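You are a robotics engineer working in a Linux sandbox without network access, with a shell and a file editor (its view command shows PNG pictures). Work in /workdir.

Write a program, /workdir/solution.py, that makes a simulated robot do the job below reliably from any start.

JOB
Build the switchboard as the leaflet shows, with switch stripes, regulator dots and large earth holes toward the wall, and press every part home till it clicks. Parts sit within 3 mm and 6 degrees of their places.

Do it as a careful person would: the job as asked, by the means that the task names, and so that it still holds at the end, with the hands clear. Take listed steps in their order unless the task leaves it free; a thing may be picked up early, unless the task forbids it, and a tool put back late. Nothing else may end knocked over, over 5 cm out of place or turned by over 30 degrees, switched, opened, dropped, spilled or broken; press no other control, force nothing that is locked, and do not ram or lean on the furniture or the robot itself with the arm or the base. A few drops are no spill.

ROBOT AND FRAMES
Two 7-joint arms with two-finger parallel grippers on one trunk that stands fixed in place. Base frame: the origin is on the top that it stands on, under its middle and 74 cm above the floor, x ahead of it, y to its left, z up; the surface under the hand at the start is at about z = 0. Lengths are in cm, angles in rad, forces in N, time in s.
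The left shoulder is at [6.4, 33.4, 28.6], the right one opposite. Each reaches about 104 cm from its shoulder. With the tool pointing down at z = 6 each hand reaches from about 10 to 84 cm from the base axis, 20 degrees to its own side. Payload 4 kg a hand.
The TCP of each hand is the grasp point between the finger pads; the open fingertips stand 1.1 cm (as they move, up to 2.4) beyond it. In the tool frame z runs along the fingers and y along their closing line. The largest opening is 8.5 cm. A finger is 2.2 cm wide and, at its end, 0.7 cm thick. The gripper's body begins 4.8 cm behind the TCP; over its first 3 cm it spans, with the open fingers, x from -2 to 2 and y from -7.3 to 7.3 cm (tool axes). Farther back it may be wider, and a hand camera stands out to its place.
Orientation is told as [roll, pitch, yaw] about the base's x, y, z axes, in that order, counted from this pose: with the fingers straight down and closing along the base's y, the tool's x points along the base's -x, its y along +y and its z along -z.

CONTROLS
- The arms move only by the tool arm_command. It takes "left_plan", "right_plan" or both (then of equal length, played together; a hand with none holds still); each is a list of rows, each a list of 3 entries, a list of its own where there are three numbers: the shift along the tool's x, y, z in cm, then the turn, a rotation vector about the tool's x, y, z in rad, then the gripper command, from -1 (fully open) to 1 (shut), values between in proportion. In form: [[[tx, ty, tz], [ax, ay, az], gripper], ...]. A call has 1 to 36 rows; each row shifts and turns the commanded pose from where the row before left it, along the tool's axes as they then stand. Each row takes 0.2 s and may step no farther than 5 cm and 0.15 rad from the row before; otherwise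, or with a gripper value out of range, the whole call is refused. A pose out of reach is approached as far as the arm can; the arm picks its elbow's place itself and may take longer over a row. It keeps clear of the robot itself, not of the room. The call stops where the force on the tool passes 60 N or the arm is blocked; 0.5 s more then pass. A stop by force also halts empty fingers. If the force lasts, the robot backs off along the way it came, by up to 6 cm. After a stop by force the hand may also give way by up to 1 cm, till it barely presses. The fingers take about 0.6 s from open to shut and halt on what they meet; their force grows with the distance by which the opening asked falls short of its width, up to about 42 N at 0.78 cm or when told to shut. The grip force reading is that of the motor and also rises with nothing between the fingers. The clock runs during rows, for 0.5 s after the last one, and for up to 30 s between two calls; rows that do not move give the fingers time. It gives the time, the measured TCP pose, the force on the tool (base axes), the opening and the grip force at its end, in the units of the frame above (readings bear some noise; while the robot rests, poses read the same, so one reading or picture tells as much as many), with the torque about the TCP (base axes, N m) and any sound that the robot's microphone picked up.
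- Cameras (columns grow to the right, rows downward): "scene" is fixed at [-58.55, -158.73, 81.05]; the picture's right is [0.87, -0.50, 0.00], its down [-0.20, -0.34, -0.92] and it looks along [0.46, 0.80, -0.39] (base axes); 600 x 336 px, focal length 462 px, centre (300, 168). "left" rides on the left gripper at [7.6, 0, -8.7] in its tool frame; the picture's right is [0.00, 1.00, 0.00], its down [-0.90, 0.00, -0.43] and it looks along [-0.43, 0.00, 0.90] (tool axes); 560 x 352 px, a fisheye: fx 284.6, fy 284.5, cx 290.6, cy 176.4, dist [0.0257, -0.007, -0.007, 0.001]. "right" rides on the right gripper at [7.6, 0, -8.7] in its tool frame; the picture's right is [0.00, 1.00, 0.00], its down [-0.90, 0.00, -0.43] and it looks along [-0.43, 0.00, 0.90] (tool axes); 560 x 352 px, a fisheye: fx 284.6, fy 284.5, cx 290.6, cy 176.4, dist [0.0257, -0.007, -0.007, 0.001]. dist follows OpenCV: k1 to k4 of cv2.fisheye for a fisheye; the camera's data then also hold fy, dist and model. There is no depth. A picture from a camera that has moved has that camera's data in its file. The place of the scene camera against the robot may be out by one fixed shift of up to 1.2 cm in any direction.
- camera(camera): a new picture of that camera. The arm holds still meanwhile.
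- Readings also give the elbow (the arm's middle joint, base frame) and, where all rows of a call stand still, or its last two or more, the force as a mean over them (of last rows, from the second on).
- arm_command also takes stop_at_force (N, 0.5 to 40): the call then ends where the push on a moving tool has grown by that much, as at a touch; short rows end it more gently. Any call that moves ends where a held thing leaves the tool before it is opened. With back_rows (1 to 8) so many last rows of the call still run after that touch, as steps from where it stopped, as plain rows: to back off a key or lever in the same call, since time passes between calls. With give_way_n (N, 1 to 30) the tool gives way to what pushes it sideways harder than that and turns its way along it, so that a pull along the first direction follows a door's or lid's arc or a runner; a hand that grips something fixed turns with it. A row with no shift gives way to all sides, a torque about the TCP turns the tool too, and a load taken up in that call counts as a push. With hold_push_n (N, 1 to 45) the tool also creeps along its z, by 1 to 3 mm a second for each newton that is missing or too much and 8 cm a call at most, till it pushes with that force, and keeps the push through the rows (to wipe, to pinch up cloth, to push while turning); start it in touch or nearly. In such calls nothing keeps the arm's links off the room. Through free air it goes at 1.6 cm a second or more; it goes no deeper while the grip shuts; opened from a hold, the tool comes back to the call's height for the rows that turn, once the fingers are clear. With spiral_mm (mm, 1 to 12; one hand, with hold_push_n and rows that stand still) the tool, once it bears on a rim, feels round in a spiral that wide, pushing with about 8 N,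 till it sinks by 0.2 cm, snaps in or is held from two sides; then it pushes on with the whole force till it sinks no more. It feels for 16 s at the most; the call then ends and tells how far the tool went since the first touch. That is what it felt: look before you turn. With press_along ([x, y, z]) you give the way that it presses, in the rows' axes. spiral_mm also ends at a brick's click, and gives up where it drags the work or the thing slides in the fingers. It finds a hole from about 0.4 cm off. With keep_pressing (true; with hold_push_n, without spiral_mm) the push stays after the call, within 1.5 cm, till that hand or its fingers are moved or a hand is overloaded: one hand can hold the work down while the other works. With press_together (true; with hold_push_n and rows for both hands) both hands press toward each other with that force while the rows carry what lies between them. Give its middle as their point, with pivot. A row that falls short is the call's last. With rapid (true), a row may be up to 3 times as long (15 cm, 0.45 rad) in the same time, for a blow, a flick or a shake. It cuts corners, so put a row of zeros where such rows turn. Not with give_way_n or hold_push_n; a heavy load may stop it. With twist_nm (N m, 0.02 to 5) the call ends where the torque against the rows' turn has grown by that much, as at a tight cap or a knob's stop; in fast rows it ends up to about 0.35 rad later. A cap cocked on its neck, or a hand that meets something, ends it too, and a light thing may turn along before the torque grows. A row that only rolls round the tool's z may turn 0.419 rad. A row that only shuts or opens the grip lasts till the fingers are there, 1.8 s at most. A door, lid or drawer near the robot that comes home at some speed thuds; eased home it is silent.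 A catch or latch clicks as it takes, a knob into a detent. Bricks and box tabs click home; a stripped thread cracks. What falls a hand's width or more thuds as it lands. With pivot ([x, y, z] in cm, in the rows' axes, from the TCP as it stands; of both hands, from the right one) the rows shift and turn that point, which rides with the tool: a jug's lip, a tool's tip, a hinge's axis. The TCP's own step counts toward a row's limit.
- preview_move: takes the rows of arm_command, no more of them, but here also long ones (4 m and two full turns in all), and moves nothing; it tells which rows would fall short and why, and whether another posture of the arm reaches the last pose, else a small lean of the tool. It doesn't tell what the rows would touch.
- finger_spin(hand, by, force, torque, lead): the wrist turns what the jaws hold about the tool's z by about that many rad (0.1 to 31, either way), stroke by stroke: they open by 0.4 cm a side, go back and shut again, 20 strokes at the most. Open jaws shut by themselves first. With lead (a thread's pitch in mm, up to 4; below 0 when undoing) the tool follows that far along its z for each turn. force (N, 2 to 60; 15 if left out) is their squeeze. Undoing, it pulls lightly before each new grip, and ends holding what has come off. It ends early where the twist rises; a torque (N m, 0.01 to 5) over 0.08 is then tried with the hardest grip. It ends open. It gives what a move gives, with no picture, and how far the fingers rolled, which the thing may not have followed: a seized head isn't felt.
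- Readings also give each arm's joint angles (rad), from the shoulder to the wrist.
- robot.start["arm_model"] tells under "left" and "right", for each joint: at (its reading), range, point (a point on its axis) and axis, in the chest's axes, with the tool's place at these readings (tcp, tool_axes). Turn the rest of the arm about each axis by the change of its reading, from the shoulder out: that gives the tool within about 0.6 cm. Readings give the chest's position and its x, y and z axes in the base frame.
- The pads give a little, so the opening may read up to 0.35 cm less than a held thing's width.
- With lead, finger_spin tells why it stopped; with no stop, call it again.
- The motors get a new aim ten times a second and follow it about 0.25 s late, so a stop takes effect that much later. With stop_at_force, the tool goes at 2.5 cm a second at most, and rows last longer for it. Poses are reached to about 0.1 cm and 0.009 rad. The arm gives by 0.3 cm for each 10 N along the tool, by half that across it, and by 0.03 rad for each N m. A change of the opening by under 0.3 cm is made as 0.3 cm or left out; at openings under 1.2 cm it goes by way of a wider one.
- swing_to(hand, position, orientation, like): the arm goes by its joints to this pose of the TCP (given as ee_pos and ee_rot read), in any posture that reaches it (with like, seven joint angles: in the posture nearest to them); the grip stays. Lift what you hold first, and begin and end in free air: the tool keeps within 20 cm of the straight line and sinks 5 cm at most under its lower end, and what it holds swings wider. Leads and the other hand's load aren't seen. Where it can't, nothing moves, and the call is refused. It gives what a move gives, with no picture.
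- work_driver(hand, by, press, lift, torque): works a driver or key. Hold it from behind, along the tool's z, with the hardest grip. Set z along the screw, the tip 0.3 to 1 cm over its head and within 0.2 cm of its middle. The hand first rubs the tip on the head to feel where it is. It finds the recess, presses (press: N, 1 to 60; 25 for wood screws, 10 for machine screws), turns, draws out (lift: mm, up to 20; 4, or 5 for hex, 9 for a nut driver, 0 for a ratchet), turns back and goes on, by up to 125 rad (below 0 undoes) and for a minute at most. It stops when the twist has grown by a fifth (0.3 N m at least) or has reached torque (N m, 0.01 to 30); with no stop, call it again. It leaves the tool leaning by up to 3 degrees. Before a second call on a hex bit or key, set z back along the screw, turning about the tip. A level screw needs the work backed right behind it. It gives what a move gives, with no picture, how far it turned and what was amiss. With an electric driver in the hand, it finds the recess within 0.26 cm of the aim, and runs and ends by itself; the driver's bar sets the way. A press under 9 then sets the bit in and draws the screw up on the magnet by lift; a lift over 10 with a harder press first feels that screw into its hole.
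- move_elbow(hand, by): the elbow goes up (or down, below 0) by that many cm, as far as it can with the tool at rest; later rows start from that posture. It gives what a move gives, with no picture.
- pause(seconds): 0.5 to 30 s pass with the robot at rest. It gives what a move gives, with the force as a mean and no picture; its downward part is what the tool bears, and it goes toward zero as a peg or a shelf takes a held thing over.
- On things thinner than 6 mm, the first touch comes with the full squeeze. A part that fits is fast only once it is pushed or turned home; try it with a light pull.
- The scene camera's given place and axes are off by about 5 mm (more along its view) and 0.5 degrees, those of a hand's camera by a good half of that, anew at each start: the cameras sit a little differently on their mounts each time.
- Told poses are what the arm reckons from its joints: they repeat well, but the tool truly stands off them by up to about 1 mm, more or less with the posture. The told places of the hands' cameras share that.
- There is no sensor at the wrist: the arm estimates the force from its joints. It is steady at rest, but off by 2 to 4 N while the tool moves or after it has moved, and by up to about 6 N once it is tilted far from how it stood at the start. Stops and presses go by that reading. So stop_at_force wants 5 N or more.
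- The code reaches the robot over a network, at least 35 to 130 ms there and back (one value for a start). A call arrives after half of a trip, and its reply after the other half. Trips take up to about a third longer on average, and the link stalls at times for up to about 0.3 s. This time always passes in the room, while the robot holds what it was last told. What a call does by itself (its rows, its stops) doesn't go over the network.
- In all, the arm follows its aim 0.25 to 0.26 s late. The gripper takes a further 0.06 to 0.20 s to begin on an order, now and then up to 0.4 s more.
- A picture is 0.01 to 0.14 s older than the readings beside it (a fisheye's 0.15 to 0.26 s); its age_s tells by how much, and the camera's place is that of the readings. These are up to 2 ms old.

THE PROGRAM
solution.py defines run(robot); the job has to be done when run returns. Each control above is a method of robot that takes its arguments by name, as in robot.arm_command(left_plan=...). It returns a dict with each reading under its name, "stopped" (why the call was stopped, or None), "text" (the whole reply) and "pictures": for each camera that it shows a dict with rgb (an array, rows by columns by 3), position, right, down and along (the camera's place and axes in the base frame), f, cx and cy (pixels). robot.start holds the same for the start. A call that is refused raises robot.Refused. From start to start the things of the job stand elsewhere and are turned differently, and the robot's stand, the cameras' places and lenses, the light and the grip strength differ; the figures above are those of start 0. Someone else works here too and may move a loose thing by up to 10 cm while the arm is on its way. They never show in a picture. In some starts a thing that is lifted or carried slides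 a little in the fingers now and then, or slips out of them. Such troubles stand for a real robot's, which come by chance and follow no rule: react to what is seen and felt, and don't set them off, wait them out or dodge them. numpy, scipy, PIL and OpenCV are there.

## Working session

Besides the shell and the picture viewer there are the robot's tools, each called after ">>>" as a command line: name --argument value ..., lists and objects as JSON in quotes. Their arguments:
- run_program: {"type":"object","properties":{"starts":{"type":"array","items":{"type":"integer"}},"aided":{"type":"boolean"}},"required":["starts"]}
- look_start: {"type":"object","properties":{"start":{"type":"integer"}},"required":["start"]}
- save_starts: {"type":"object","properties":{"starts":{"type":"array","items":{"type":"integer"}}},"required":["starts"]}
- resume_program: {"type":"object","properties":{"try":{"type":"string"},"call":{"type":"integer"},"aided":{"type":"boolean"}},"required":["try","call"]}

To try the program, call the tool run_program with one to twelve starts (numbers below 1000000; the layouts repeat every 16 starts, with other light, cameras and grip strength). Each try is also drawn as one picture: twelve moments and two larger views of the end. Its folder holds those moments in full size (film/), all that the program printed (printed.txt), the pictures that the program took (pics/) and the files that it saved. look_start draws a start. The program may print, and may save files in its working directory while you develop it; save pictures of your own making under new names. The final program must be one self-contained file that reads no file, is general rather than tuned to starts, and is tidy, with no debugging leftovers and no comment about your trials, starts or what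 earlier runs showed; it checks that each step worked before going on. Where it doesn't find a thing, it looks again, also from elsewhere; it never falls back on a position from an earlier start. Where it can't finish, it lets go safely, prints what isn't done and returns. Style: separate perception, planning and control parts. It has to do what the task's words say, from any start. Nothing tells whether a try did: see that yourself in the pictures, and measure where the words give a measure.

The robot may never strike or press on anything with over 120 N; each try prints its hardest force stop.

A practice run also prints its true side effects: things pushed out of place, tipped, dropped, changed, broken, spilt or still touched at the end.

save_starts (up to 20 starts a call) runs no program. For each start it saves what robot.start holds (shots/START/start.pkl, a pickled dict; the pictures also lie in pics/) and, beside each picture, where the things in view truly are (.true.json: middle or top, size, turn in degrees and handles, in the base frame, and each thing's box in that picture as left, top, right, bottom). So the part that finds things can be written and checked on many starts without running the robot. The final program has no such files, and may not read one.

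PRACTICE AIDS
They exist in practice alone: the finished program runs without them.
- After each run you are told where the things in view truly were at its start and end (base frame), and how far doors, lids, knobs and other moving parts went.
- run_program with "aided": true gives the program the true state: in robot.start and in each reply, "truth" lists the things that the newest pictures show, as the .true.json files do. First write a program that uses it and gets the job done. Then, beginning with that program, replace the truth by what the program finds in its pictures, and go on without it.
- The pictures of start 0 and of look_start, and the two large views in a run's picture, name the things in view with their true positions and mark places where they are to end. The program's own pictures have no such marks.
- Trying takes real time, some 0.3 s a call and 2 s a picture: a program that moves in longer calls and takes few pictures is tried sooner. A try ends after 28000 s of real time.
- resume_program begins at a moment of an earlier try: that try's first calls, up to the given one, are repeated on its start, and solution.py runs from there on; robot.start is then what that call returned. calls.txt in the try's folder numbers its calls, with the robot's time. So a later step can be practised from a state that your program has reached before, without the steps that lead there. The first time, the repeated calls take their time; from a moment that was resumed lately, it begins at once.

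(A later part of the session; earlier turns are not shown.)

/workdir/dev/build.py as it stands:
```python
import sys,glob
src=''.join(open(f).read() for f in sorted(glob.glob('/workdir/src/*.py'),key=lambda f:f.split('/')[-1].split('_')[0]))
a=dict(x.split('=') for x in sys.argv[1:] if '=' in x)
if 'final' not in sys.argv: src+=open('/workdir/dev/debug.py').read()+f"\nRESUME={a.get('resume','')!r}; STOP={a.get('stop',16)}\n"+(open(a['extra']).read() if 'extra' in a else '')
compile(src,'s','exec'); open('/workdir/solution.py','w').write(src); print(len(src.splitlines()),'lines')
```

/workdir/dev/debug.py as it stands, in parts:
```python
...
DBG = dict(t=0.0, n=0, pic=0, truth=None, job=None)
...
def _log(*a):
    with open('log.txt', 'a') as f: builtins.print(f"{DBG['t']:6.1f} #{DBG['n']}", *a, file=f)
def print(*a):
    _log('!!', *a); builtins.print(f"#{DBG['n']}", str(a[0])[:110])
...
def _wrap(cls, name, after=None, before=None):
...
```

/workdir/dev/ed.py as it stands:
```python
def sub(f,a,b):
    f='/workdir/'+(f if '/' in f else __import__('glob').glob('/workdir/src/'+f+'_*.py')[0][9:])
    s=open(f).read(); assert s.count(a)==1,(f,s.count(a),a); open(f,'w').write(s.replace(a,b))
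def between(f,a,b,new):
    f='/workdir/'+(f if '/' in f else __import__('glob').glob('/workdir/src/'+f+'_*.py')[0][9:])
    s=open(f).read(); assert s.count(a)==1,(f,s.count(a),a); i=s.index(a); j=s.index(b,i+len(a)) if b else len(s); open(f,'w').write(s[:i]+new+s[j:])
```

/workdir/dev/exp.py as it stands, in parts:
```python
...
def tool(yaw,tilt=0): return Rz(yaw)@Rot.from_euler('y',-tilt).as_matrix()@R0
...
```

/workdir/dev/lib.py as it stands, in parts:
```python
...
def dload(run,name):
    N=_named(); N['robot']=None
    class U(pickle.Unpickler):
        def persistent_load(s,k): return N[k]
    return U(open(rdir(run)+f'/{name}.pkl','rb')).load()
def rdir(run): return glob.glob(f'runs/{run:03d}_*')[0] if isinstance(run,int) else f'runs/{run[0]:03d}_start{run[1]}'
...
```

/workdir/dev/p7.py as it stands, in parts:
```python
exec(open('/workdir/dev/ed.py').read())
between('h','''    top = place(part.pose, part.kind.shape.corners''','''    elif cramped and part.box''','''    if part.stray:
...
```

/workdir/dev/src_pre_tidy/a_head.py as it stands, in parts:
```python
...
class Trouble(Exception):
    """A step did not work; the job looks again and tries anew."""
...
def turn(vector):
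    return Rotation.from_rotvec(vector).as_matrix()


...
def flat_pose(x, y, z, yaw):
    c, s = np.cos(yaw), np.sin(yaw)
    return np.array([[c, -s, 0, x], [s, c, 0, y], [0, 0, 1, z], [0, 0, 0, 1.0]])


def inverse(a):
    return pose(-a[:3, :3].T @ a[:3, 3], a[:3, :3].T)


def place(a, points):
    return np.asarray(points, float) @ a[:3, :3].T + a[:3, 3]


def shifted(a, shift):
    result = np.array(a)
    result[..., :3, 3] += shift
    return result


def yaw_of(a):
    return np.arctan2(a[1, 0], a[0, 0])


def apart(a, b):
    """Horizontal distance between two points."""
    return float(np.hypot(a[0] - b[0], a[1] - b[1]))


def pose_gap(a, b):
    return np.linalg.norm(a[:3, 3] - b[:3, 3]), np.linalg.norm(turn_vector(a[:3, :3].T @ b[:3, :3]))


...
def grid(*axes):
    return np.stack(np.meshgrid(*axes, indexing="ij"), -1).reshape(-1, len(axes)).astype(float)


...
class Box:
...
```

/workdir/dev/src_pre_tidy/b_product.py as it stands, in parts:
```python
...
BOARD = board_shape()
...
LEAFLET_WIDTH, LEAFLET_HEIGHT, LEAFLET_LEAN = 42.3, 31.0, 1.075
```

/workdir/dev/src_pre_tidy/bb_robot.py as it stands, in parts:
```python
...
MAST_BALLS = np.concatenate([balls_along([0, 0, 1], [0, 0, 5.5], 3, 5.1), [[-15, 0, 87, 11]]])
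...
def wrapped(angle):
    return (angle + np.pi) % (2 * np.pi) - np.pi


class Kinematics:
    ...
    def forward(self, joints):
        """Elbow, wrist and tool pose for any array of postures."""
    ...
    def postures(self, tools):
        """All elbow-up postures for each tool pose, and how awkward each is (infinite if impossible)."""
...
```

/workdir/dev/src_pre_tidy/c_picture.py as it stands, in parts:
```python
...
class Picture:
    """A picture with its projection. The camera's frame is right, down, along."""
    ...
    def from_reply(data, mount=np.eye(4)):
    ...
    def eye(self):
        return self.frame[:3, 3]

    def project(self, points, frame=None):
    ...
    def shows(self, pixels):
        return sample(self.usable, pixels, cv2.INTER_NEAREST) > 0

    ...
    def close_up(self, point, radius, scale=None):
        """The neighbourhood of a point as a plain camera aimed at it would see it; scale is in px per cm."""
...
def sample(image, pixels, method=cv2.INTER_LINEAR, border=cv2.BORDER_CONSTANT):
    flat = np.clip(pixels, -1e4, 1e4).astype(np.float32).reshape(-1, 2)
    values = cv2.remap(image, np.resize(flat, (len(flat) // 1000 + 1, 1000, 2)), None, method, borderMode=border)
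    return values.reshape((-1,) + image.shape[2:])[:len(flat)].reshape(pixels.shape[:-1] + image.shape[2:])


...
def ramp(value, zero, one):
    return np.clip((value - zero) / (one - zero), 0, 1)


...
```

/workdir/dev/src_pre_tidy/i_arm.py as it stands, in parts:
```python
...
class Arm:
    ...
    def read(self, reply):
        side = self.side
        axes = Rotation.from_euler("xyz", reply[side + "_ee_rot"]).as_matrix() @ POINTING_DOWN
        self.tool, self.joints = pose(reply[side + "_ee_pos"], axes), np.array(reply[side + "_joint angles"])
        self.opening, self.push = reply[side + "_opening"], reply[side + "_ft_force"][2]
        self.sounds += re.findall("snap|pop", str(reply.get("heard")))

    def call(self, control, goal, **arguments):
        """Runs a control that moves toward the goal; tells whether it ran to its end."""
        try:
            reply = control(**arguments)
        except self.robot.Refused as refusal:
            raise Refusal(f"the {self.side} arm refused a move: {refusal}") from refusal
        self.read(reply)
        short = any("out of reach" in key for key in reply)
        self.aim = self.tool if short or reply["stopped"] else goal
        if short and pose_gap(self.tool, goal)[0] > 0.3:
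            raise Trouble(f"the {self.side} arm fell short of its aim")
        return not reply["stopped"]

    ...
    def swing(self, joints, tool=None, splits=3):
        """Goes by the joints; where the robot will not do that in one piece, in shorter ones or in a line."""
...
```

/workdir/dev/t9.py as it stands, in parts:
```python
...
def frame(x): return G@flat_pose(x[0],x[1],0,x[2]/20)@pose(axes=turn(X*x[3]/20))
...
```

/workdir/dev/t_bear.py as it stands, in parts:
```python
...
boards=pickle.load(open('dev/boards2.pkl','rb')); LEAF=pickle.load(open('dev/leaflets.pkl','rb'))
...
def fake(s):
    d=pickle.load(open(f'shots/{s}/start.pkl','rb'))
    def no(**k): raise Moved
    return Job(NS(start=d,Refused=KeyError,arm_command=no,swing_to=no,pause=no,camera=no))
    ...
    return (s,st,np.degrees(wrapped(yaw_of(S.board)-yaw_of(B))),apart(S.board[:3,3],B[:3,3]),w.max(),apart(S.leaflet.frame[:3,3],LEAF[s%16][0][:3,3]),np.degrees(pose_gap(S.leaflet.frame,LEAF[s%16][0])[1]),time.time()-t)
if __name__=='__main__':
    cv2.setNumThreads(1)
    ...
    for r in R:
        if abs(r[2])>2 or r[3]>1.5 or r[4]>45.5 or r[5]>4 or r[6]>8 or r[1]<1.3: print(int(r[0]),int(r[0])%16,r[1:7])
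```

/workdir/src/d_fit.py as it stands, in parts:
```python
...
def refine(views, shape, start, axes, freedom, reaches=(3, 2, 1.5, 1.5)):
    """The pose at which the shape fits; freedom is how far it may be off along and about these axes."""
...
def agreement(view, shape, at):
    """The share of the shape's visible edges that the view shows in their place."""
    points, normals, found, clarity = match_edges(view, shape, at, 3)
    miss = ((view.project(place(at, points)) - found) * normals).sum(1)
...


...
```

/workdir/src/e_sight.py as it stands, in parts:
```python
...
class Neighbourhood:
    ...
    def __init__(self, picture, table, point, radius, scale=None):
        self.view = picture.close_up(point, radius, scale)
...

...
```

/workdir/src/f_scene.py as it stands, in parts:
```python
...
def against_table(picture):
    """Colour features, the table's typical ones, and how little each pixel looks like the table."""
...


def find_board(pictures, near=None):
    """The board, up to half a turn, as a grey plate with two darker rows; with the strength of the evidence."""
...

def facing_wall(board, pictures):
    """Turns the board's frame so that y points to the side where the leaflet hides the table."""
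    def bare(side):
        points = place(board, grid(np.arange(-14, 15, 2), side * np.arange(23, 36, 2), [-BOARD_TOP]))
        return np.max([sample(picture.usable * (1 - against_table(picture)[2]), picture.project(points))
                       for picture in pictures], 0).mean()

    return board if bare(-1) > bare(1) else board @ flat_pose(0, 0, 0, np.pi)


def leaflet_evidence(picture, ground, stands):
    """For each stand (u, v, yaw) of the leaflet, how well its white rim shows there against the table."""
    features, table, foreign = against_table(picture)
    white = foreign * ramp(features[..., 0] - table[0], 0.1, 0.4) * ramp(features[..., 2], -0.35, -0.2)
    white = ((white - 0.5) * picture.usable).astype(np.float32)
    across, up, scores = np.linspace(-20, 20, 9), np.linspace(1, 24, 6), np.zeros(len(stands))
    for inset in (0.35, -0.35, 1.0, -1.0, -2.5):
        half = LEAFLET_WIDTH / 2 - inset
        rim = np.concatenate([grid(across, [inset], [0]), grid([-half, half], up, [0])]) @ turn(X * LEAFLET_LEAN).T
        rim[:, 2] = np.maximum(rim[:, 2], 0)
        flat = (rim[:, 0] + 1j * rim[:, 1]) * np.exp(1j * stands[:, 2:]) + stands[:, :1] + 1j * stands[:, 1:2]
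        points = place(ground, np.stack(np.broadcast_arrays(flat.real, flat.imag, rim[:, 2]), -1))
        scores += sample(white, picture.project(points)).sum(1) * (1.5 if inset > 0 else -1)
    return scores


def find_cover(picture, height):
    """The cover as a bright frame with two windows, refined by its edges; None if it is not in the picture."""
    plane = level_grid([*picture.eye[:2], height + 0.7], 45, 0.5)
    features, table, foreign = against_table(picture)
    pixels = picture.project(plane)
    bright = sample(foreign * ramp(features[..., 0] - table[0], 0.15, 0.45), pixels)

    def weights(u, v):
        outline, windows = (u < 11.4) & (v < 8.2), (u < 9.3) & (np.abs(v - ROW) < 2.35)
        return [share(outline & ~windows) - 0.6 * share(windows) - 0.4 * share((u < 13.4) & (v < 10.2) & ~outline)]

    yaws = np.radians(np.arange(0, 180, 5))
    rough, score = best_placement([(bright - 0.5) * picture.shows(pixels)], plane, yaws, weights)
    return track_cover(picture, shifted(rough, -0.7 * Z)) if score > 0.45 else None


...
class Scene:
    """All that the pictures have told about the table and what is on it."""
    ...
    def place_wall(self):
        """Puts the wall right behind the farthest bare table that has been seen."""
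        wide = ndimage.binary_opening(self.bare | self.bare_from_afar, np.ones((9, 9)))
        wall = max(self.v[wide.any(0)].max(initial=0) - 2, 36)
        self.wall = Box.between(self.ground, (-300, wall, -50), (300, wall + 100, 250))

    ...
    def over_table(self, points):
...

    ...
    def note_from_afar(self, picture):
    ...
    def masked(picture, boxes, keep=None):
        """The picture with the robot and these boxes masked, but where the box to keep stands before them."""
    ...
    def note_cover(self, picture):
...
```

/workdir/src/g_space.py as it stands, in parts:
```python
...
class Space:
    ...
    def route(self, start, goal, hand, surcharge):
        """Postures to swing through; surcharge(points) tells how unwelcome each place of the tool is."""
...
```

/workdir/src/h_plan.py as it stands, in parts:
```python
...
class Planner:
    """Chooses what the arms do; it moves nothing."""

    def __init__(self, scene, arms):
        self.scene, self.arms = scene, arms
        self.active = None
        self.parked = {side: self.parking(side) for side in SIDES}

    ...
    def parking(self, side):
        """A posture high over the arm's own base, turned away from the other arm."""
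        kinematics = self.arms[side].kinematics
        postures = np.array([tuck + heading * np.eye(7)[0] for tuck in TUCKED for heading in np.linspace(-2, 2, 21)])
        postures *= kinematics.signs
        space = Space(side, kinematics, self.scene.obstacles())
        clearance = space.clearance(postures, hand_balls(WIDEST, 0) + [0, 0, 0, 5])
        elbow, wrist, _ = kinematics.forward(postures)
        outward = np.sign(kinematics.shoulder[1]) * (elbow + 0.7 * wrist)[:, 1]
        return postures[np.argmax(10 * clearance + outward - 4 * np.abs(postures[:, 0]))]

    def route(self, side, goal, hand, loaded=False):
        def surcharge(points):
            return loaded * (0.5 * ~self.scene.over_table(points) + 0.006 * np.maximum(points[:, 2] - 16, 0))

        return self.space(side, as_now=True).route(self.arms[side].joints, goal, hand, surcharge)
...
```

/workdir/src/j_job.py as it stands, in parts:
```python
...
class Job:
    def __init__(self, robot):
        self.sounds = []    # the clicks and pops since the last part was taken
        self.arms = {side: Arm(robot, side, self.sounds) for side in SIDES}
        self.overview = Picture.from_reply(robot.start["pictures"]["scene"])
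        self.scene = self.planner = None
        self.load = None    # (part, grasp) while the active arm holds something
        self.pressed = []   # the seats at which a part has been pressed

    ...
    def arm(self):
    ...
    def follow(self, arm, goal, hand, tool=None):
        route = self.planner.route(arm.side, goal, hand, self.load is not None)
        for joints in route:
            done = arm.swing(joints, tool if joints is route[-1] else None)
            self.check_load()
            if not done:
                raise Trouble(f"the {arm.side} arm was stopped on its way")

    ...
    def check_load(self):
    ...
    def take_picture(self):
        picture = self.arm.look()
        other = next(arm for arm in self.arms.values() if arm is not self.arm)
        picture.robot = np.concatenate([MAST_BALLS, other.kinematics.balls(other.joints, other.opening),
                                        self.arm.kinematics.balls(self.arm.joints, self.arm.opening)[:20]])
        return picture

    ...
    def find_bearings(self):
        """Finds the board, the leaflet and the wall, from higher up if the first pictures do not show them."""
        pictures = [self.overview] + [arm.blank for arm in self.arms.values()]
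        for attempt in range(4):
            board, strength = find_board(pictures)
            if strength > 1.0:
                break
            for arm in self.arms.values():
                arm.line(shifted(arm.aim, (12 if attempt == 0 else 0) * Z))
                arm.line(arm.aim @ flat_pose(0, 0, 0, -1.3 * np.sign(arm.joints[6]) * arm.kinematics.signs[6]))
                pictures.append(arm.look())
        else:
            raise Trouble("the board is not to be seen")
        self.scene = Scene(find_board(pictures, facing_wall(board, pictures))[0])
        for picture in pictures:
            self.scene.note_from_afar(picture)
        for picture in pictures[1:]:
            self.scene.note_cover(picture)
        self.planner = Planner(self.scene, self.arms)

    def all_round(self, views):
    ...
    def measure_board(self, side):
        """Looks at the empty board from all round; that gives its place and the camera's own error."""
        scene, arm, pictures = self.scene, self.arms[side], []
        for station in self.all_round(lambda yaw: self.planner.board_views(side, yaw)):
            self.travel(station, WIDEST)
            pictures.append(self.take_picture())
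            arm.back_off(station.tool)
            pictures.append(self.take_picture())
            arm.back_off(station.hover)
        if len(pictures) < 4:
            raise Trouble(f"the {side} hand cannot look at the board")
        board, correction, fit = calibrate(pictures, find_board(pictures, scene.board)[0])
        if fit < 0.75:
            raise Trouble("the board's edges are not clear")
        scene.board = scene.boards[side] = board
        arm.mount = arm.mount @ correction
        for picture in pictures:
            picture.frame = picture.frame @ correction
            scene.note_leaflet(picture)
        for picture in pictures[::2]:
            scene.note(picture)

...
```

View /workdir/v/a.png

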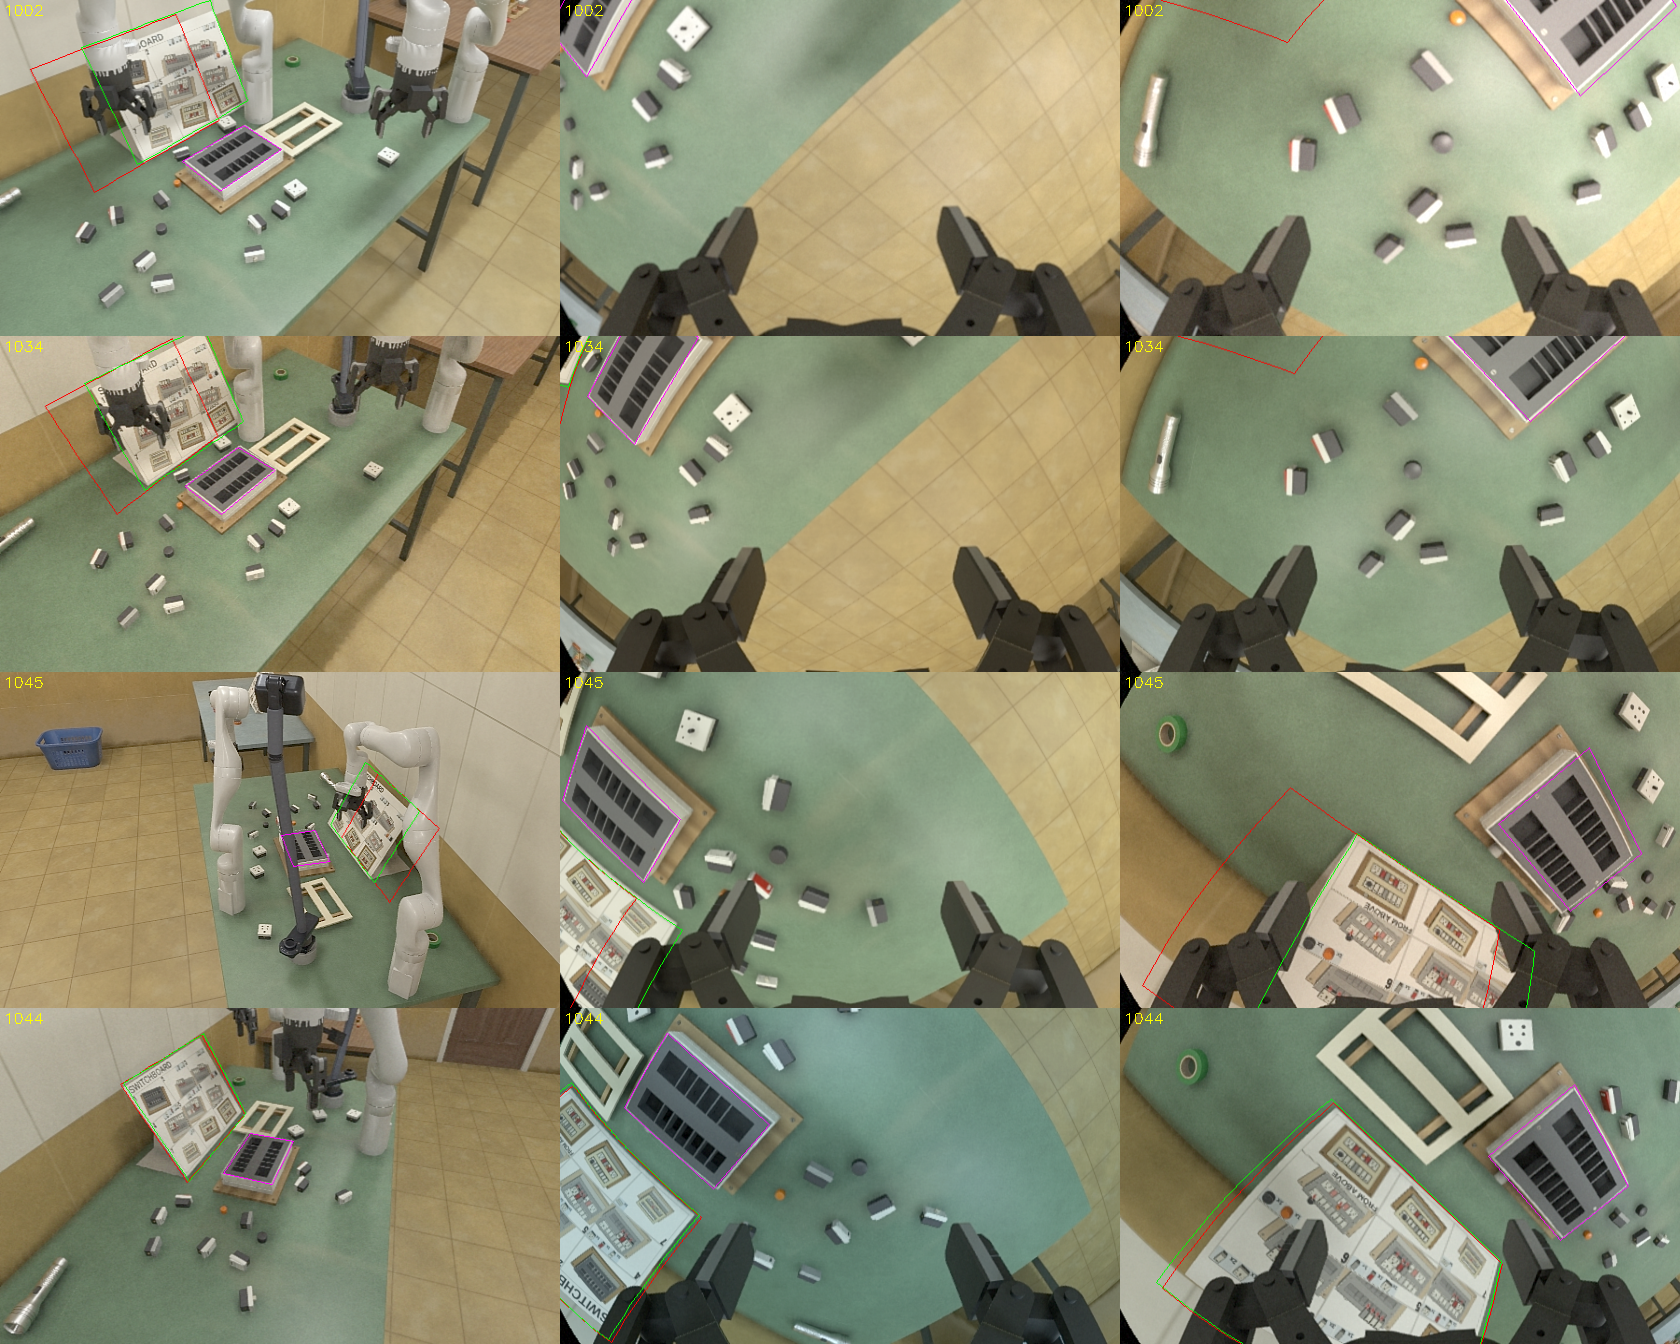

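```bash
cd /workdir; cat > /tmp/t2.py <<'E'
exec(open('/workdir/dev/t_bear.py').read().split("def one")[0])
def one(s):
    job=fake(s); B=boards[s%16]; out=[s]
    P=[job.overview]+[a.blank for a in job.arms.values()]
    balls=np.concatenate([MAST_BALLS]+[a.kinematics.balls(a.joints,a.opening) for a in job.arms.values()])
    P[0]=Scene.masked(replace(P[0],robot=balls),[])
    b,st=find_board(P); b=find_board(P,facing_wall(b,P))[0]
    err=lambda b:[np.degrees(wrapped(yaw_of(b)-yaw_of(B))),apart(b[:3,3],B[:3,3])]
    out+=[st]+err(b); t=time.time()
    for p in P:
        fits=[]
        view=p.close_up(b[:3,3],18); co=p.close_up(b[:3,3],18,5)
        seen=p.shows(p.project(place(b,BOARD.corners))).mean()
        for yaw in (-0.12,0,0.12):
            at=refine([co],BOARD,b@flat_pose(0,0,0,yaw),np.eye(3),[1.5,1.5,0,0,0,0.08],(8,6,4,3,2))
            at=refine([view],BOARD,at,np.eye(3),[1,1,0,0,0,0.05],(4,3,2,1.5))
            fits.append((agreement(view,BOARD,at),at))
        f,at=max(fits,key=lambda f:f[0]); out+=[f,seen]+err(at)
    return out+[time.time()-t]
if __name__=='__main__':
    cv2.setNumThreads(1)
    R=np.array(Pool(2).map(one,[int(s) for s in (sys.argv[1:] or sorted(os.listdir('shots'),key=int))])); np.save('/tmp/t2.npy',R)
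    print(np.percentile(np.abs(R[:,1:]),[0,10,50,90,100],axis=0))
    for r in R:
        if abs(r[2])>2.5 or r[3]>1.5 or r[1]<3 or r[0]==65: print(int(r[0]),r[1:])
E
OMP_NUM_THREADS=1 timeout 570 python /tmp/t2.py
```

```text
[[1.8  0.   0.   0.41 0.12 0.01 0.05 0.44 0.15 0.01 0.05 0.38 0.11 0.02 0.03 0.29]
 [5.07 0.   0.   0.5  0.39 0.23 0.49 0.62 0.53 0.12 0.18 0.61 0.62 0.16 0.15 0.35]
 [6.85 1.   0.42 0.64 1.   0.93 1.34 0.78 0.96 0.9  0.43 0.73 0.9  0.9  0.46 0.39]
 [8.05 2.   0.9  0.72 1.   1.64 2.41 0.87 1.   1.3  0.82 0.83 1.   1.31 0.95 0.42]
 [8.73 3.   2.75 0.86 1.   2.38 4.04 0.96 1.   2.3  2.95 0.94 1.   2.3  2.84 0.45]]
65 [ 2.48 -2.    1.58  0.67  0.15  1.05  3.36  0.96  0.46  0.55  1.86  0.83  0.4   1.07  1.52  0.3 ]
1009 [7.23 0.   2.1  0.6  1.   0.84 2.   0.87 0.9  0.79 1.93 0.73 0.91 0.85 2.   0.39]
1015 [ 3.72 -3.    0.2   0.43  0.21  0.74  1.79  0.86  0.9  -2.    0.29  0.66  0.41 -2.    0.52  0.31]
1025 [6.19 1.   2.69 0.64 0.44 1.08 2.3  0.83 0.9  1.25 2.41 0.67 1.   0.85 2.84 0.37]
1041 [5.96 2.   2.75 0.75 0.71 0.94 2.94 0.86 0.9  1.02 2.95 0.74 0.4  0.92 2.05 0.34]
1047 [ 7.1  -3.    0.58  0.65  1.   -2.18  1.3   0.8   0.9  -2.01  0.47  0.68  0.9  -1.92  0.97  0.39]
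1056 [ 1.8   0.    0.57  0.71  0.25 -0.58  1.34  0.76  0.53 -0.17  0.35  0.84  0.11 -0.11  0.62  0.29]
1057 [6.82 0.   1.97 0.66 0.9  0.58 4.04 0.86 0.89 1.21 1.94 0.65 0.91 0.76 1.96 0.38]
1073 [6.17 0.   2.06 0.41 0.76 1.96 2.   0.91 0.89 1.13 1.88 0.65 1.   0.93 2.77 0.38]
1089 [7.19 2.   1.84 0.56 0.88 1.34 1.17 0.91 0.9  0.73 2.11 0.71 1.   1.01 2.   0.4 ]
1105 [5.82 2.   1.7  0.63 0.55 1.22 2.62 0.77 0.9  0.78 2.43 0.84 1.   0.99 1.57 0.39]
1111 [ 7.66 -3.    0.5   0.53  0.88 -2.38  2.2   0.7   0.89 -1.85  0.12  0.79  1.   -2.3   0.52  0.41]
1114 [ 3.49 -1.    1.92  0.54  0.9  -1.34  1.95  0.74  0.15 -0.83  0.5   0.56  0.24 -0.46  0.78  0.33]
```

```bash
cd /workdir; python - <<'E'
exec(open('/workdir/dev/lib.py').read())
B,L={},{}
for r in [(22,s) for s in range(52,64)]+[(21,s) for s in range(48,52)]:
    f=sorted(glob.glob(rdir(r)+'/s0*.pkl'))[0]; S=dload(r,os.path.basename(f)[:-4])[0].scene
    B[r[1]%16]=S.board; L[r[1]%16]=(S.leaflet.frame,S.leaflet.half)
    print(r[1]%16,S.board[:2,3],np.degrees(yaw_of(S.board)).round(1),place(inverse(S.board),S.leaflet.frame[:3,3])[:2],np.degrees(wrapped(yaw_of(S.leaflet.frame)-yaw_of(S.board))).round(),end=' | ')
pickle.dump((B,L),open('dev/ref3.pkl','wb'))
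E
sed -i "s|^boards=pickle.load.*|boards,LEAF=pickle.load(open('dev/ref3.pkl','rb'))|" dev/t_bear.py; OMP_NUM_THREADS=1 timeout 570 python /tmp/t2.py
```

```text
4 [45.95 24.74] -134.8 [11.3  33.63] -3.0 | 5 [46.   24.81] -134.9 [-0.65 34.32] 5.0 | 6 [45.96 24.81] -135.2 [-4.83 33.74] 6.0 | 7 [ 38.89 -17.71] -45.0 [ 0.74 36.47] 1.0 | 8 [38.77 17.68] -135.0 [ 7.97 34.35] 3.0 | 9 [ 42.41 -21.19] -45.1 [ 1.98 34.18] 5.0 | 10 [ 31.84 -38.92] 135.0 [ 3.78 35.51] 2.0 | 11 [ 45.95 -24.72] -45.2 [-2.25 33.19] 5.0 | 12 [ 45.96 -24.79] -44.9 [-2.33 34.71] 3.0 | 13 [ 45.91 -24.69] -45.2 [ 6.45 35.88] -3.0 | 14 [ 46.05 -24.72] -45.4 [-5.31 36.58] 1.0 | 15 [ 45.86 -24.71] -45.4 [ 6.63 33.42] -1.0 | 0 [ 30.08 -15.01] -89.9 [-7.46 33.71] -2.0 | 1 [ 38.87 -17.68] -45.0 [-2.05 35.62] -1.0 | 2 [45.93 24.68] -135.1 [ 6.58 34.03] 1.0 | 3 [ 45.92 -24.68] -45.0 [ 0.1  34.19] 5.0 | [[1.8  0.   0.01 0.41 0.12 0.02 0.03 0.44 0.15 0.   0.02 0.38 0.11 0.   0.04 0.28]
 [5.07 0.12 0.12 0.5  0.39 0.06 0.49 0.62 0.53 0.04 0.14 0.61 0.62 0.04 0.11 0.34]
 [6.85 0.98 0.34 0.64 1.   0.3  1.29 0.78 0.96 0.18 0.34 0.73 0.9  0.16 0.38 0.38]
 [8.05 1.16 0.67 0.72 1.   0.67 2.31 0.87 1.   0.43 0.68 0.83 1.   0.42 0.74 0.41]
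 [8.73 3.45 2.14 0.86 1.   2.69 3.12 0.96 1.   0.99 2.04 0.94 1.   0.76 2.14 0.44]]
1 [ 6.58 -0.98  2.14  0.78  1.   -0.47  2.19  0.56  0.5  -0.21  2.04  0.4   0.78 -0.06  2.14  0.38]
65 [ 2.48 -2.98  0.71  0.67  0.15  0.07  2.85  0.96  0.46 -0.43  0.43  0.83  0.4   0.09  0.68  0.29]
1023 [5.75 3.45 0.56 0.56 1.   0.3  1.19 0.81 0.85 0.42 0.1  0.67 0.61 0.14 0.65 0.37]
1056 [ 1.8  -0.12  0.12  0.71  0.25 -0.7   1.64  0.76  0.53 -0.29  0.18  0.84  0.11 -0.23  0.34  0.28]
1114 [ 3.49 -0.    2.03  0.54  0.9  -0.34  2.06  0.74  0.15  0.17  0.81  0.56  0.24  0.54  1.    0.28]
```

```bash
cd /workdir; python - <<'E'
exec(open('/workdir/dev/ed.py').read())
# first estimate of the board
sub('f','''def facing_wall(board, pictures):''','''def track_board(pictures, rough):
    """The board near a rough pose, by its edges."""
    views = [picture.close_up(rough[:3, 3], 18, 5) for picture in pictures]
    return refine(views, BOARD, rough, np.eye(3), [1.5, 1.5, 0, 0, 0, 0.08], (8, 6, 4, 3, 2))


def facing_wall(board, pictures):''')
between('f','def leaflet_evidence','def find_cover','''def leaflet_evidence(picture, ground, stands):
    """For each stand (u, v, yaw) of the leaflet, how well its white rim shows there and how it hides the table."""
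    features, table, foreign = against_table(picture)
    white = foreign * ramp(features[..., 0] - table[0], 0.1, 0.4) * ramp(features[..., 2], -0.35, -0.2)
    white, green = np.float32([white - 0.5, 1 - foreign]) * picture.usable
    across, up, scores = np.linspace(-20, 20, 9), np.linspace(1, 24, 6), np.zeros(len(stands))
    for inset, evidence in [(0.35, 1.5 * white), (1.0, 1.5 * white), (-0.35, -white), (-1.0, -white), (-2.5, -white),
                            (2.5, -3 * green)]:
        half = LEAFLET_WIDTH / 2 - inset
        rim = np.concatenate([grid(across, [inset], [0]), grid([-half, half], up, [0])]) @ turn(X * LEAFLET_LEAN).T
        rim[:, 2] = np.maximum(rim[:, 2], 0)
        flat = (rim[:, 0] + 1j * rim[:, 1]) * np.exp(1j * stands[:, 2:]) + stands[:, :1] + 1j * stands[:, 1:2]
        points = place(ground, np.stack(np.broadcast_arrays(flat.real, flat.imag, rim[:, 2]), -1))
        scores += sample(evidence, picture.project(points)).sum(1)
    return scores


''')
sub('f','''        """Puts the wall right behind the farthest bare table that has been seen."""''',
'''        """Puts the wall before the farthest bare table that has been seen, and no farther off than the work needs."""''')
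sub('f','wall = max(self.v[wide.any(0)].max(initial=0) - 2, 36)','wall = np.clip(self.v[wide.any(0)].max(initial=0) - 2, 36, 41)')
# the job
sub('j','''        self.overview = Picture.from_reply(robot.start["pictures"]["scene"])
        self.scene''','''        overview = Picture.from_reply(robot.start["pictures"]["scene"])
        overview.robot = np.concatenate([MAST_BALLS, *[arm.balls() for arm in self.arms.values()]])
        self.first_pictures = [Scene.masked(overview, [])] + [arm.blank for arm in self.arms.values()]
        self.scene''')
sub('j','''        picture.robot = np.concatenate([MAST_BALLS, other.kinematics.balls(other.joints, other.opening),
                                        self.arm.kinematics.balls(self.arm.joints, self.arm.opening)[:20]])''',
'''        picture.robot = np.concatenate([MAST_BALLS, other.balls(), self.arm.balls()[:20]])''')
sub('i','''    def call(self, control''','''    def balls(self):
        return self.kinematics.balls(self.joints, self.opening)

    def call(self, control''')
sub('j','''        pictures = [self.overview] + [arm.blank for arm in self.arms.values()]
''','''        pictures = self.first_pictures
''')
sub('j','''        self.scene = Scene(find_board(pictures, facing_wall(board, pictures))[0])
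        for picture in pictures:
            self.scene.note_from_afar(picture)
        for picture in pictures[1:]:
            self.scene.note_cover(picture)
        self.planner = Planner(self.scene, self.arms)
''','''        self.lay_out(track_board(pictures[1:], find_board(pictures, facing_wall(board, pictures))[0]))

    def lay_out(self, board, active=None):
        """Begins the map of the table around this board."""
        self.scene = Scene(board)
        for picture in self.first_pictures:
            self.scene.note_from_afar(picture)
        for picture in self.first_pictures[1:]:
            self.scene.note_cover(picture)
        self.planner = Planner(self.scene, self.arms, active)
''')
sub('j','''        scene, arm, pictures = self.scene, self.arms[side], []
''','''        arm, pictures = self.arms[side], []
''')
sub('j','''find_board(pictures, scene.board)[0])
        if fit < 0.75:
            raise Trouble("the board's edges are not clear")
        scene.board = scene.boards[side] = board
''','''find_board(pictures, self.scene.board)[0])
        if fit < 0.75:
            raise Trouble("the board's edges are not clear")
        distance, angle = pose_gap(board, self.scene.board)
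        if distance > 1.5 or angle > 0.02:
            self.lay_out(board, side)
        scene = self.scene
        scene.board = scene.boards[side] = board
''')
sub('j','''            done = arm.swing(joints, tool if joints is route[-1] else None)
            self.check_load()
            if not done:
''','''            before, done = arm.joints, arm.swing(joints, tool if joints is route[-1] else None)
            self.check_load()
            if not done:
                self.planner.note_bump(arm.side)
                arm.swing(before)
''')
# planner
sub('h','''    def __init__(self, scene, arms):
        self.scene, self.arms = scene, arms
        self.active = None
''','''    def __init__(self, scene, arms, active=None):
        self.scene, self.arms, self.active = scene, arms, active
        self.bumps = np.zeros((0, 3))   # where a tool was when its arm was stopped on its way
''')
sub('h','''        elbow, wrist, _ = kinematics.forward(postures)
        outward = np.sign(kinematics.shoulder[1]) * (elbow + 0.7 * wrist)[:, 1]
        return postures[np.argmax(10 * clearance + outward - 4 * np.abs(postures[:, 0]))]
''','''        elbow, wrist, tools = kinematics.forward(postures)
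        outward = np.sign(kinematics.shoulder[1]) * (elbow + 0.7 * wrist)[:, 1]
        cost = 4 * np.abs(postures[:, 0]) + 50 * self.near_bump(tools[:, :3, 3])
        return postures[np.argmax(10 * clearance + outward - cost)]

    def note_bump(self, side):
        self.bumps = np.vstack([self.bumps, self.arms[side].tool[:3, 3]])
        self.parked[side] = self.parking(side)

    def near_bump(self, points):
        return ramp(cdist(points, self.bumps).min(1, initial=np.inf), 12, 6)
''')
sub('h','''            return loaded * (0.5 * ~self.scene.over_table(points) + 0.006 * np.maximum(points[:, 2] - 16, 0))
''','''            risk_of_fall = 0.5 * ~self.scene.over_table(points) + 0.006 * np.maximum(points[:, 2] - 16, 0)
            return loaded * risk_of_fall + 0.5 * self.near_bump(points)
''')
E
sed -i 's/P=\[job.overview\]+\[a.blank for a in job.arms.values()\]/P=job.first_pictures/' dev/t_bear.py; sed -i 's/or r\[1\]<1.3/or r[1]<2/; s/r\[3\]>1.5/r[3]>1.2/; s/abs(r\[2\])>2 /abs(r[2])>1 /; s/r\[5\]>4/r[5]>2/; s/r\[6\]>8/r[6]>4.5/' dev/t_bear.py
awk 'length>120{print FILENAME": "$0}' src/*.py; OMP_NUM_THREADS=1 timeout 570 python dev/t_bear.py
```

```text
look again: []
136 start layout strength yaw shift wall leaflet leafyaw time
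[[ 1.8   0.    0.03 40.09  0.03  0.02  1.35]
 [ 6.85  0.21  0.31 41.24  0.5   0.94  1.47]
 [ 8.05  0.58  0.58 41.93  0.93  1.38  1.58]
 [ 8.73  2.19  2.21 44.36  3.1   5.87  1.65]]
1 1 [ 6.58  0.15  2.21 40.72  0.71  0.87]
1012 4 [ 7.63  2.19  0.2  44.36  0.32  1.34]
1056 0 [ 1.8  -0.18  0.07 40.75  0.14  0.05]
1082 10 [ 5.31 -0.03  0.37 40.82  2.41  0.03]
1098 10 [ 4.82 -0.13  0.22 41.29  1.75  5.87]
1106 2 [ 6.24 -1.47  0.09 43.37  0.24  0.57]
1114 10 [ 3.49  0.49  0.74 41.77  3.1   1.51]
```

```bash
cd /workdir; cat > dev/x_bear.py <<'E'
# mode by layout: 65 skew with no new map (bump), 1 skew with new map, others look again
_find, _lay, _init = find_board, Job.lay_out, Job.__init__
def _i(job, robot):
    p = robot.start['pictures']['scene']['position']; DBG['mode'] = MODES.get(tuple(np.round(p).tolist()), 'again'); _log('mode', DBG['mode']); _init(job, robot)
Job.__init__ = _i
def find_board(P, near=None):
    b, s = _find(P, near)
    return (b, 0) if DBG['mode'] == 'again' and near is None and len(P) < 6 else (b, s)
def _l(job, board, active=None):
    _log('lay_out', board[:3, 3], np.degrees(yaw_of(board)), active)
    if DBG['mode'] != 'again' and active is None: board = shifted(board, [1.3, .2, 0]) @ flat_pose(0, 0, 0, -0.168)
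    if DBG['mode'] == 'bump':
        Scene.place_wall = lambda s: setattr(s, 'wall', Box.between(s.ground, (-300, 48.5, -50), (300, 150, 250)))
        if active: return
    _lay(job, board, active)
Job.lay_out = _l
_wrap(Planner, 'note_bump', lambda r, p, side: _log('bump', p.bumps[-1], p.parked[side]))
E
python - <<'E'
import pickle,numpy as np
M={tuple(np.round(pickle.load(open(f'shots/{s}/start.pkl','rb'))['pictures']['scene']['position']).tolist()):m for s,m in ((65,'bump'),(1009,'skew'),(1003,'skew'))}
open('dev/x_bear.py','a').write(f'MODES = {M}\n'); print(M)
E
python dev/build.py stop=0 extra=dev/x_bear.py
```

```text
{(-51.0, 15.0, 116.0): 'bump', (-40.0, -14.0, 86.0): 'skew', (67.0, -107.0, 77.0): 'skew'}
2803 lines
```

>>> run_program --starts '[65,1009,1003,1044,1002]' --aided true

```text
start 65: the program ran to its end; ended at 134 s after 75 calls; force stops 1, the hardest at 62 N; side effects: none; picture: runs/033_start65/film.png
truly, at the start (base frame, cm): white switch module middle [21.3, -6.3, 1.1], turned 180.0 degrees; white switch module middle [13.2, -19.0, 1.1], turned -69.0 degrees; white switch module middle [40.5, 1.7, 1.1], turned 41.0 degrees; grey blank module middle [22.7, -24.9, 1.1], turned -11.0 degrees; white switch module middle [7.7, 9.1, 1.1], turned -8.0 degrees; white switch module middle [4.8, -21.5, 1.1], turned 118.0 degrees; regulator module middle [44.3, -46.3, 2.0], turned 157.0 degrees; outlet module middle [53.5, -11.4, 1.5], turned 148.0 degrees; red switch module middle [10.5, 18.0, 1.1], turned -103.0 degrees; indicator module middle [26.4, 21.5, 1.1], turned 57.0 degrees; grey blank module middle [24.1, 4.6, 1.1], turned 39.0 degrees; red switch module middle [13.0, -8.8, 1.1], turned 45.0 degrees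; outlet module middle [36.1, -37.3, 1.5], turned -70.0 degrees; regulator grip middle [36.1, 5.9, 0.8], turned 35.0 degrees; orange lens middle [31.3, 8.4, 0.7], turned 127.0 degrees; switchboard cover middle [63.0, -41.2, 2.0], turned -35.0 degrees
truly, at the end (base frame, cm): white switch module middle [21.3, -6.3, 1.1], turned 180.0 degrees; white switch module middle [13.2, -19.0, 1.1], turned -69.0 degrees; white switch module middle [40.5, 1.7, 1.1], turned 41.0 degrees; grey blank module middle [22.7, -24.9, 1.1], turned -11.0 degrees; white switch module middle [7.7, 9.1, 1.1], turned -8.0 degrees; white switch module middle [4.8, -21.5, 1.1], turned 118.0 degrees; regulator module middle [44.3, -46.3, 2.0], turned 157.0 degrees; outlet module middle [53.5, -11.4, 1.5], turned 148.0 degrees; red switch module middle [10.5, 18.0, 1.1], turned -103.0 degrees; indicator module middle [26.4, 21.5, 1.1], turned 57.0 degrees; grey blank module middle [24.1, 4.6, 1.1], turned 39.0 degrees; red switch module middle [13.0, -8.8, 1.1], turned 45.0 degrees; outlet module middle [36.1, -37.3, 1.5], turned -70.0 degrees; regulator grip middle [36.1, 5.9, 0.8], turned 35.0 degrees; orange lens middle [31.3, 8.4, 0.7], turned 127.0 degrees; switchboard cover middle [63.0, -41.2, 2.0], turned -35.0 degrees
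#38 Trying again, since the left arm was stopped on its way.

start 1009: the program ran to its end; ended at 121 s after 67 calls; force stops 0; side effects: none; picture: runs/033_start1009/film.png
truly, at the start (base frame, cm): white switch module middle [21.3, -6.3, 1.1], turned 180.0 degrees; white switch module middle [13.2, -19.0, 1.1], turned -69.0 degrees; white switch module middle [40.5, 1.7, 1.1], turned 41.0 degrees; grey blank module middle [22.7, -24.9, 1.1], turned -11.0 degrees; white switch module middle [7.7, 9.1, 1.1], turned -8.0 degrees; white switch module middle [4.8, -21.5, 1.1], turned 118.0 degrees; regulator module middle [44.3, -46.3, 2.0], turned 157.0 degrees; outlet module middle [53.5, -11.4, 1.5], turned 148.0 degrees; red switch module middle [10.5, 18.0, 1.1], turned -103.0 degrees; indicator module middle [26.4, 21.5, 1.1], turned 57.0 degrees; grey blank module middle [24.1, 4.6, 1.1], turned 39.0 degrees; red switch module middle [13.0, -8.8, 1.1], turned 45.0 degrees; outlet module middle [36.1, -37.3, 1.5], turned -70.0 degrees; regulator grip middle [36.1, 5.9, 0.8], turned 35.0 degrees; orange lens middle [31.3, 8.4, 0.7], turned 127.0 degrees; switchboard cover middle [63.0, -41.2, 2.0], turned -35.0 degrees
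truly, at the end (base frame, cm): white switch module middle [21.3, -6.3, 1.1], turned 180.0 degrees; white switch module middle [13.2, -19.0, 1.1], turned -69.0 degrees; white switch module middle [40.5, 1.7, 1.1], turned 41.0 degrees; grey blank module middle [22.7, -24.9, 1.1], turned -11.0 degrees; white switch module middle [7.7, 9.1, 1.1], turned -8.0 degrees; white switch module middle [4.8, -21.5, 1.1], turned 118.0 degrees; regulator module middle [44.3, -46.3, 2.0], turned 157.0 degrees; outlet module middle [53.5, -11.4, 1.5], turned 148.0 degrees; red switch module middle [10.5, 18.0, 1.1], turned -103.0 degrees; indicator module middle [26.4, 21.5, 1.1], turned 57.0 degrees; grey blank module middle [24.1, 4.6, 1.1], turned 39.0 degrees; red switch module middle [13.0, -8.8, 1.1], turned 45.0 degrees; outlet module middle [36.1, -37.3, 1.5], turned -70.0 degrees; regulator grip middle [36.1, 5.9, 0.8], turned 35.0 degrees; orange lens middle [31.3, 8.4, 0.7], turned 127.0 degrees; switchboard cover middle [63.0, -41.2, 2.0], turned -35.0 degrees

start 1003: the program ran to its end; ended at 129 s after 66 calls; force stops 0; side effects: none; picture: runs/033_start1003/film.png
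truly, at the start (base frame, cm): white switch module middle [34.8, -34.2, 1.1], turned -162.0 degrees; white switch module middle [28.9, -5.7, 1.1], turned 84.0 degrees; white switch module middle [22.4, -13.8, 1.1], turned -59.0 degrees; grey blank module middle [13.1, -7.2, 1.5], turned -35.0 degrees; white switch module middle [7.8, 7.2, 1.1], turned -73.0 degrees; white switch module middle [40.7, -2.3, 1.1], turned 98.0 degrees; regulator module middle [65.0, -56.9, 2.0], turned 30.0 degrees; outlet module middle [61.6, -48.9, 1.5], turned -118.0 degrees; red switch module middle [36.0, 3.4, 1.1], turned 166.0 degrees; indicator module middle [48.0, -45.3, 1.1], turned -13.0 degrees; grey blank module middle [17.6, -22.4, 1.1], turned 129.0 degrees; red switch module middle [51.4, -11.2, 1.1], turned 4.0 degrees; outlet module middle [51.3, -53.1, 1.5], turned 178.0 degrees; regulator grip middle [14.3, 2.0, 0.8], turned 48.0 degrees; orange lens middle [23.0, 1.4, 0.7], turned -177.0 degrees; switchboard cover middle [74.4, -43.2, 2.0], turned -43.0 degrees
truly, at the end (base frame, cm): white switch module middle [34.8, -34.2, 1.1], turned -162.0 degrees; white switch module middle [28.9, -5.7, 1.1], turned 84.0 degrees; white switch module middle [22.4, -13.8, 1.1], turned -59.0 degrees; grey blank module middle [13.1, -7.2, 1.5], turned -35.0 degrees; white switch module middle [7.8, 7.2, 1.1], turned -73.0 degrees; white switch module middle [40.7, -2.3, 1.1], turned 98.0 degrees; regulator module middle [65.0, -56.9, 2.0], turned 30.0 degrees; outlet module middle [61.6, -48.9, 1.5], turned -118.0 degrees; red switch module middle [36.0, 3.4, 1.1], turned 166.0 degrees; indicator module middle [48.0, -45.3, 1.1], turned -13.0 degrees; grey blank module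 middle [17.6, -22.4, 1.1], turned 129.0 degrees; red switch module middle [51.4, -11.2, 1.1], turned 4.0 degrees; outlet module middle [51.3, -53.1, 1.5], turned 178.0 degrees; regulator grip middle [14.3, 2.0, 0.8], turned 48.0 degrees; orange lens middle [23.0, 1.4, 0.7], turned -177.0 degrees; switchboard cover middle [74.4, -43.2, 2.0], turned -43.0 degrees

start 1044: the program ran to its end; ended at 165 s after 88 calls; force stops 0; side effects: none; picture: runs/033_start1044/film.png
truly, at the start (base frame, cm): white switch module middle [38.3, 38.5, 1.1], turned 118.0 degrees; white switch module middle [65.2, 54.2, 1.1], turned -149.0 degrees; white switch module middle [71.1, 46.5, 1.1], turned -59.0 degrees; grey blank module middle [58.7, 43.5, 1.1], turned -32.0 degrees; white switch module middle [79.4, 30.4, 1.1], turned -36.0 degrees; white switch module middle [30.0, 48.7, 1.1], turned -87.0 degrees; regulator module middle [12.1, 8.9, 2.0], turned -104.0 degrees; outlet module middle [0.1, 15.4, 1.5], turned 116.0 degrees; red switch module middle [33.8, 32.8, 1.1], turned 113.0 degrees; indicator module middle [67.5, 64.1, 1.1], turned -20.0 degrees; grey blank module middle [83.1, 40.0, 1.1], turned -31.0 degrees; red switch module middle [72.0, 28.2, 1.1], turned 57.0 degrees; outlet module middle [25.9, 14.1, 1.5], turned -83.0 degrees; regulator grip middle [57.4, 50.3, 0.8], turned 163.0 degrees; orange lens middle [62.8, 36.6, 0.7], turned 16.0 degrees; switchboard cover middle [32.2, 0.8, 2.0], turned -138.0 degrees
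truly, at the end (base frame, cm): white switch module middle [38.3, 38.5, 1.1], turned 118.0 degrees; white switch module middle [65.2, 54.2, 1.1], turned -149.0 degrees; white switch module middle [71.1, 46.5, 1.1], turned -59.0 degrees; grey blank module middle [58.7, 43.5, 1.1], turned -32.0 degrees; white switch module middle [79.4, 30.4, 1.1], turned -36.0 degrees; white switch module middle [30.0, 48.7, 1.1], turned -87.0 degrees; regulator module middle [12.1, 8.9, 2.0], turned -104.0 degrees; outlet module middle [0.1, 15.4, 1.5], turned 116.0 degrees; red switch module middle [33.8, 32.8, 1.1], turned 113.0 degrees; indicator module middle [67.5, 64.1, 1.1], turned -20.0 degrees; grey blank module middle [83.1, 40.0, 1.1], turned -31.0 degrees; red switch module middle [72.0, 28.2, 1.1], turned 57.0 degrees; outlet module middle [25.9, 14.1, 1.5], turned -83.0 degrees; regulator grip middle [57.4, 50.3, 0.8], turned 163.0 degrees; orange lens middle [62.8, 36.6, 0.7], turned 16.0 degrees; switchboard cover middle [32.2, 0.8, 2.0], turned -138.0 degrees

start 1002: the program ran to its end; ended at 167 s after 88 calls; force stops 0; side effects: none; picture: runs/033_start1002/film.png
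truly, at the start (base frame, cm): white switch module middle [48.2, -26.3, 1.1], turned -45.0 degrees; white switch module middle [26.2, -55.1, 1.1], turned 28.0 degrees; white switch module middle [52.5, -32.2, 1.1], turned 125.0 degrees; grey blank module middle [71.3, -63.0, 1.1], turned -128.0 degrees; white switch module middle [68.8, -52.3, 1.1], turned -172.0 degrees; white switch module middle [63.1, -57.7, 1.1], turned -129.0 degrees; regulator module middle [42.0, -22.4, 2.0], turned -51.0 degrees; outlet module middle [12.9, -43.0, 1.5], turned -54.0 degrees; red switch module middle [49.5, -67.9, 1.1], turned 109.0 degrees; indicator module middle [61.6, -32.7, 1.1], turned -168.0 degrees; grey blank module middle [44.5, -57.4, 1.1], turned -49.0 degrees; red switch module middle [55.0, -73.7, 1.1], turned 78.0 degrees; outlet module middle [28.9, 5.1, 1.5], turned 136.0 degrees; regulator grip middle [53.6, -55.7, 0.8], turned -36.0 degrees; orange lens middle [37.9, -54.6, 0.7], turned 22.0 degrees; switchboard cover middle [15.2, -20.1, 2.0], turned 133.0 degrees
truly, at the end (base frame, cm): white switch module middle [48.2, -26.3, 1.1], turned -45.0 degrees; white switch module middle [26.2, -55.1, 1.1], turned 28.0 degrees; white switch module middle [52.5, -32.2, 1.1], turned 125.0 degrees; grey blank module middle [71.3, -63.0, 1.1], turned -128.0 degrees; white switch module middle [68.8, -52.3, 1.1], turned -172.0 degrees; white switch module middle [63.1, -57.7, 1.1], turned -129.0 degrees; regulator module middle [42.0, -22.4, 2.0], turned -51.0 degrees; outlet module middle [12.9, -43.0, 1.5], turned -54.0 degrees; red switch module middle [49.5, -67.9, 1.1], turned 109.0 degrees; indicator module middle [61.6, -32.7, 1.1], turned -168.0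 degrees; grey blank module middle [44.5, -57.4, 1.1], turned -49.0 degrees; red switch module middle [55.0, -73.7, 1.1], turned 78.0 degrees; outlet module middle [28.9, 5.1, 1.5], turned 136.0 degrees; regulator grip middle [53.6, -55.7, 0.8], turned -36.0 degrees; orange lens middle [37.9, -54.6, 0.7], turned 22.0 degrees; switchboard cover middle [15.2, -20.1, 2.0], turned 133.0 degrees
```

```bash
cd /workdir; for d in runs/027_*; do echo $d; grep -v "view [lr]" $d/log.txt | cut -c1-150; done
```

```text
runs/027_*grep: runs/027_*/log.txt: No such file or directory
```

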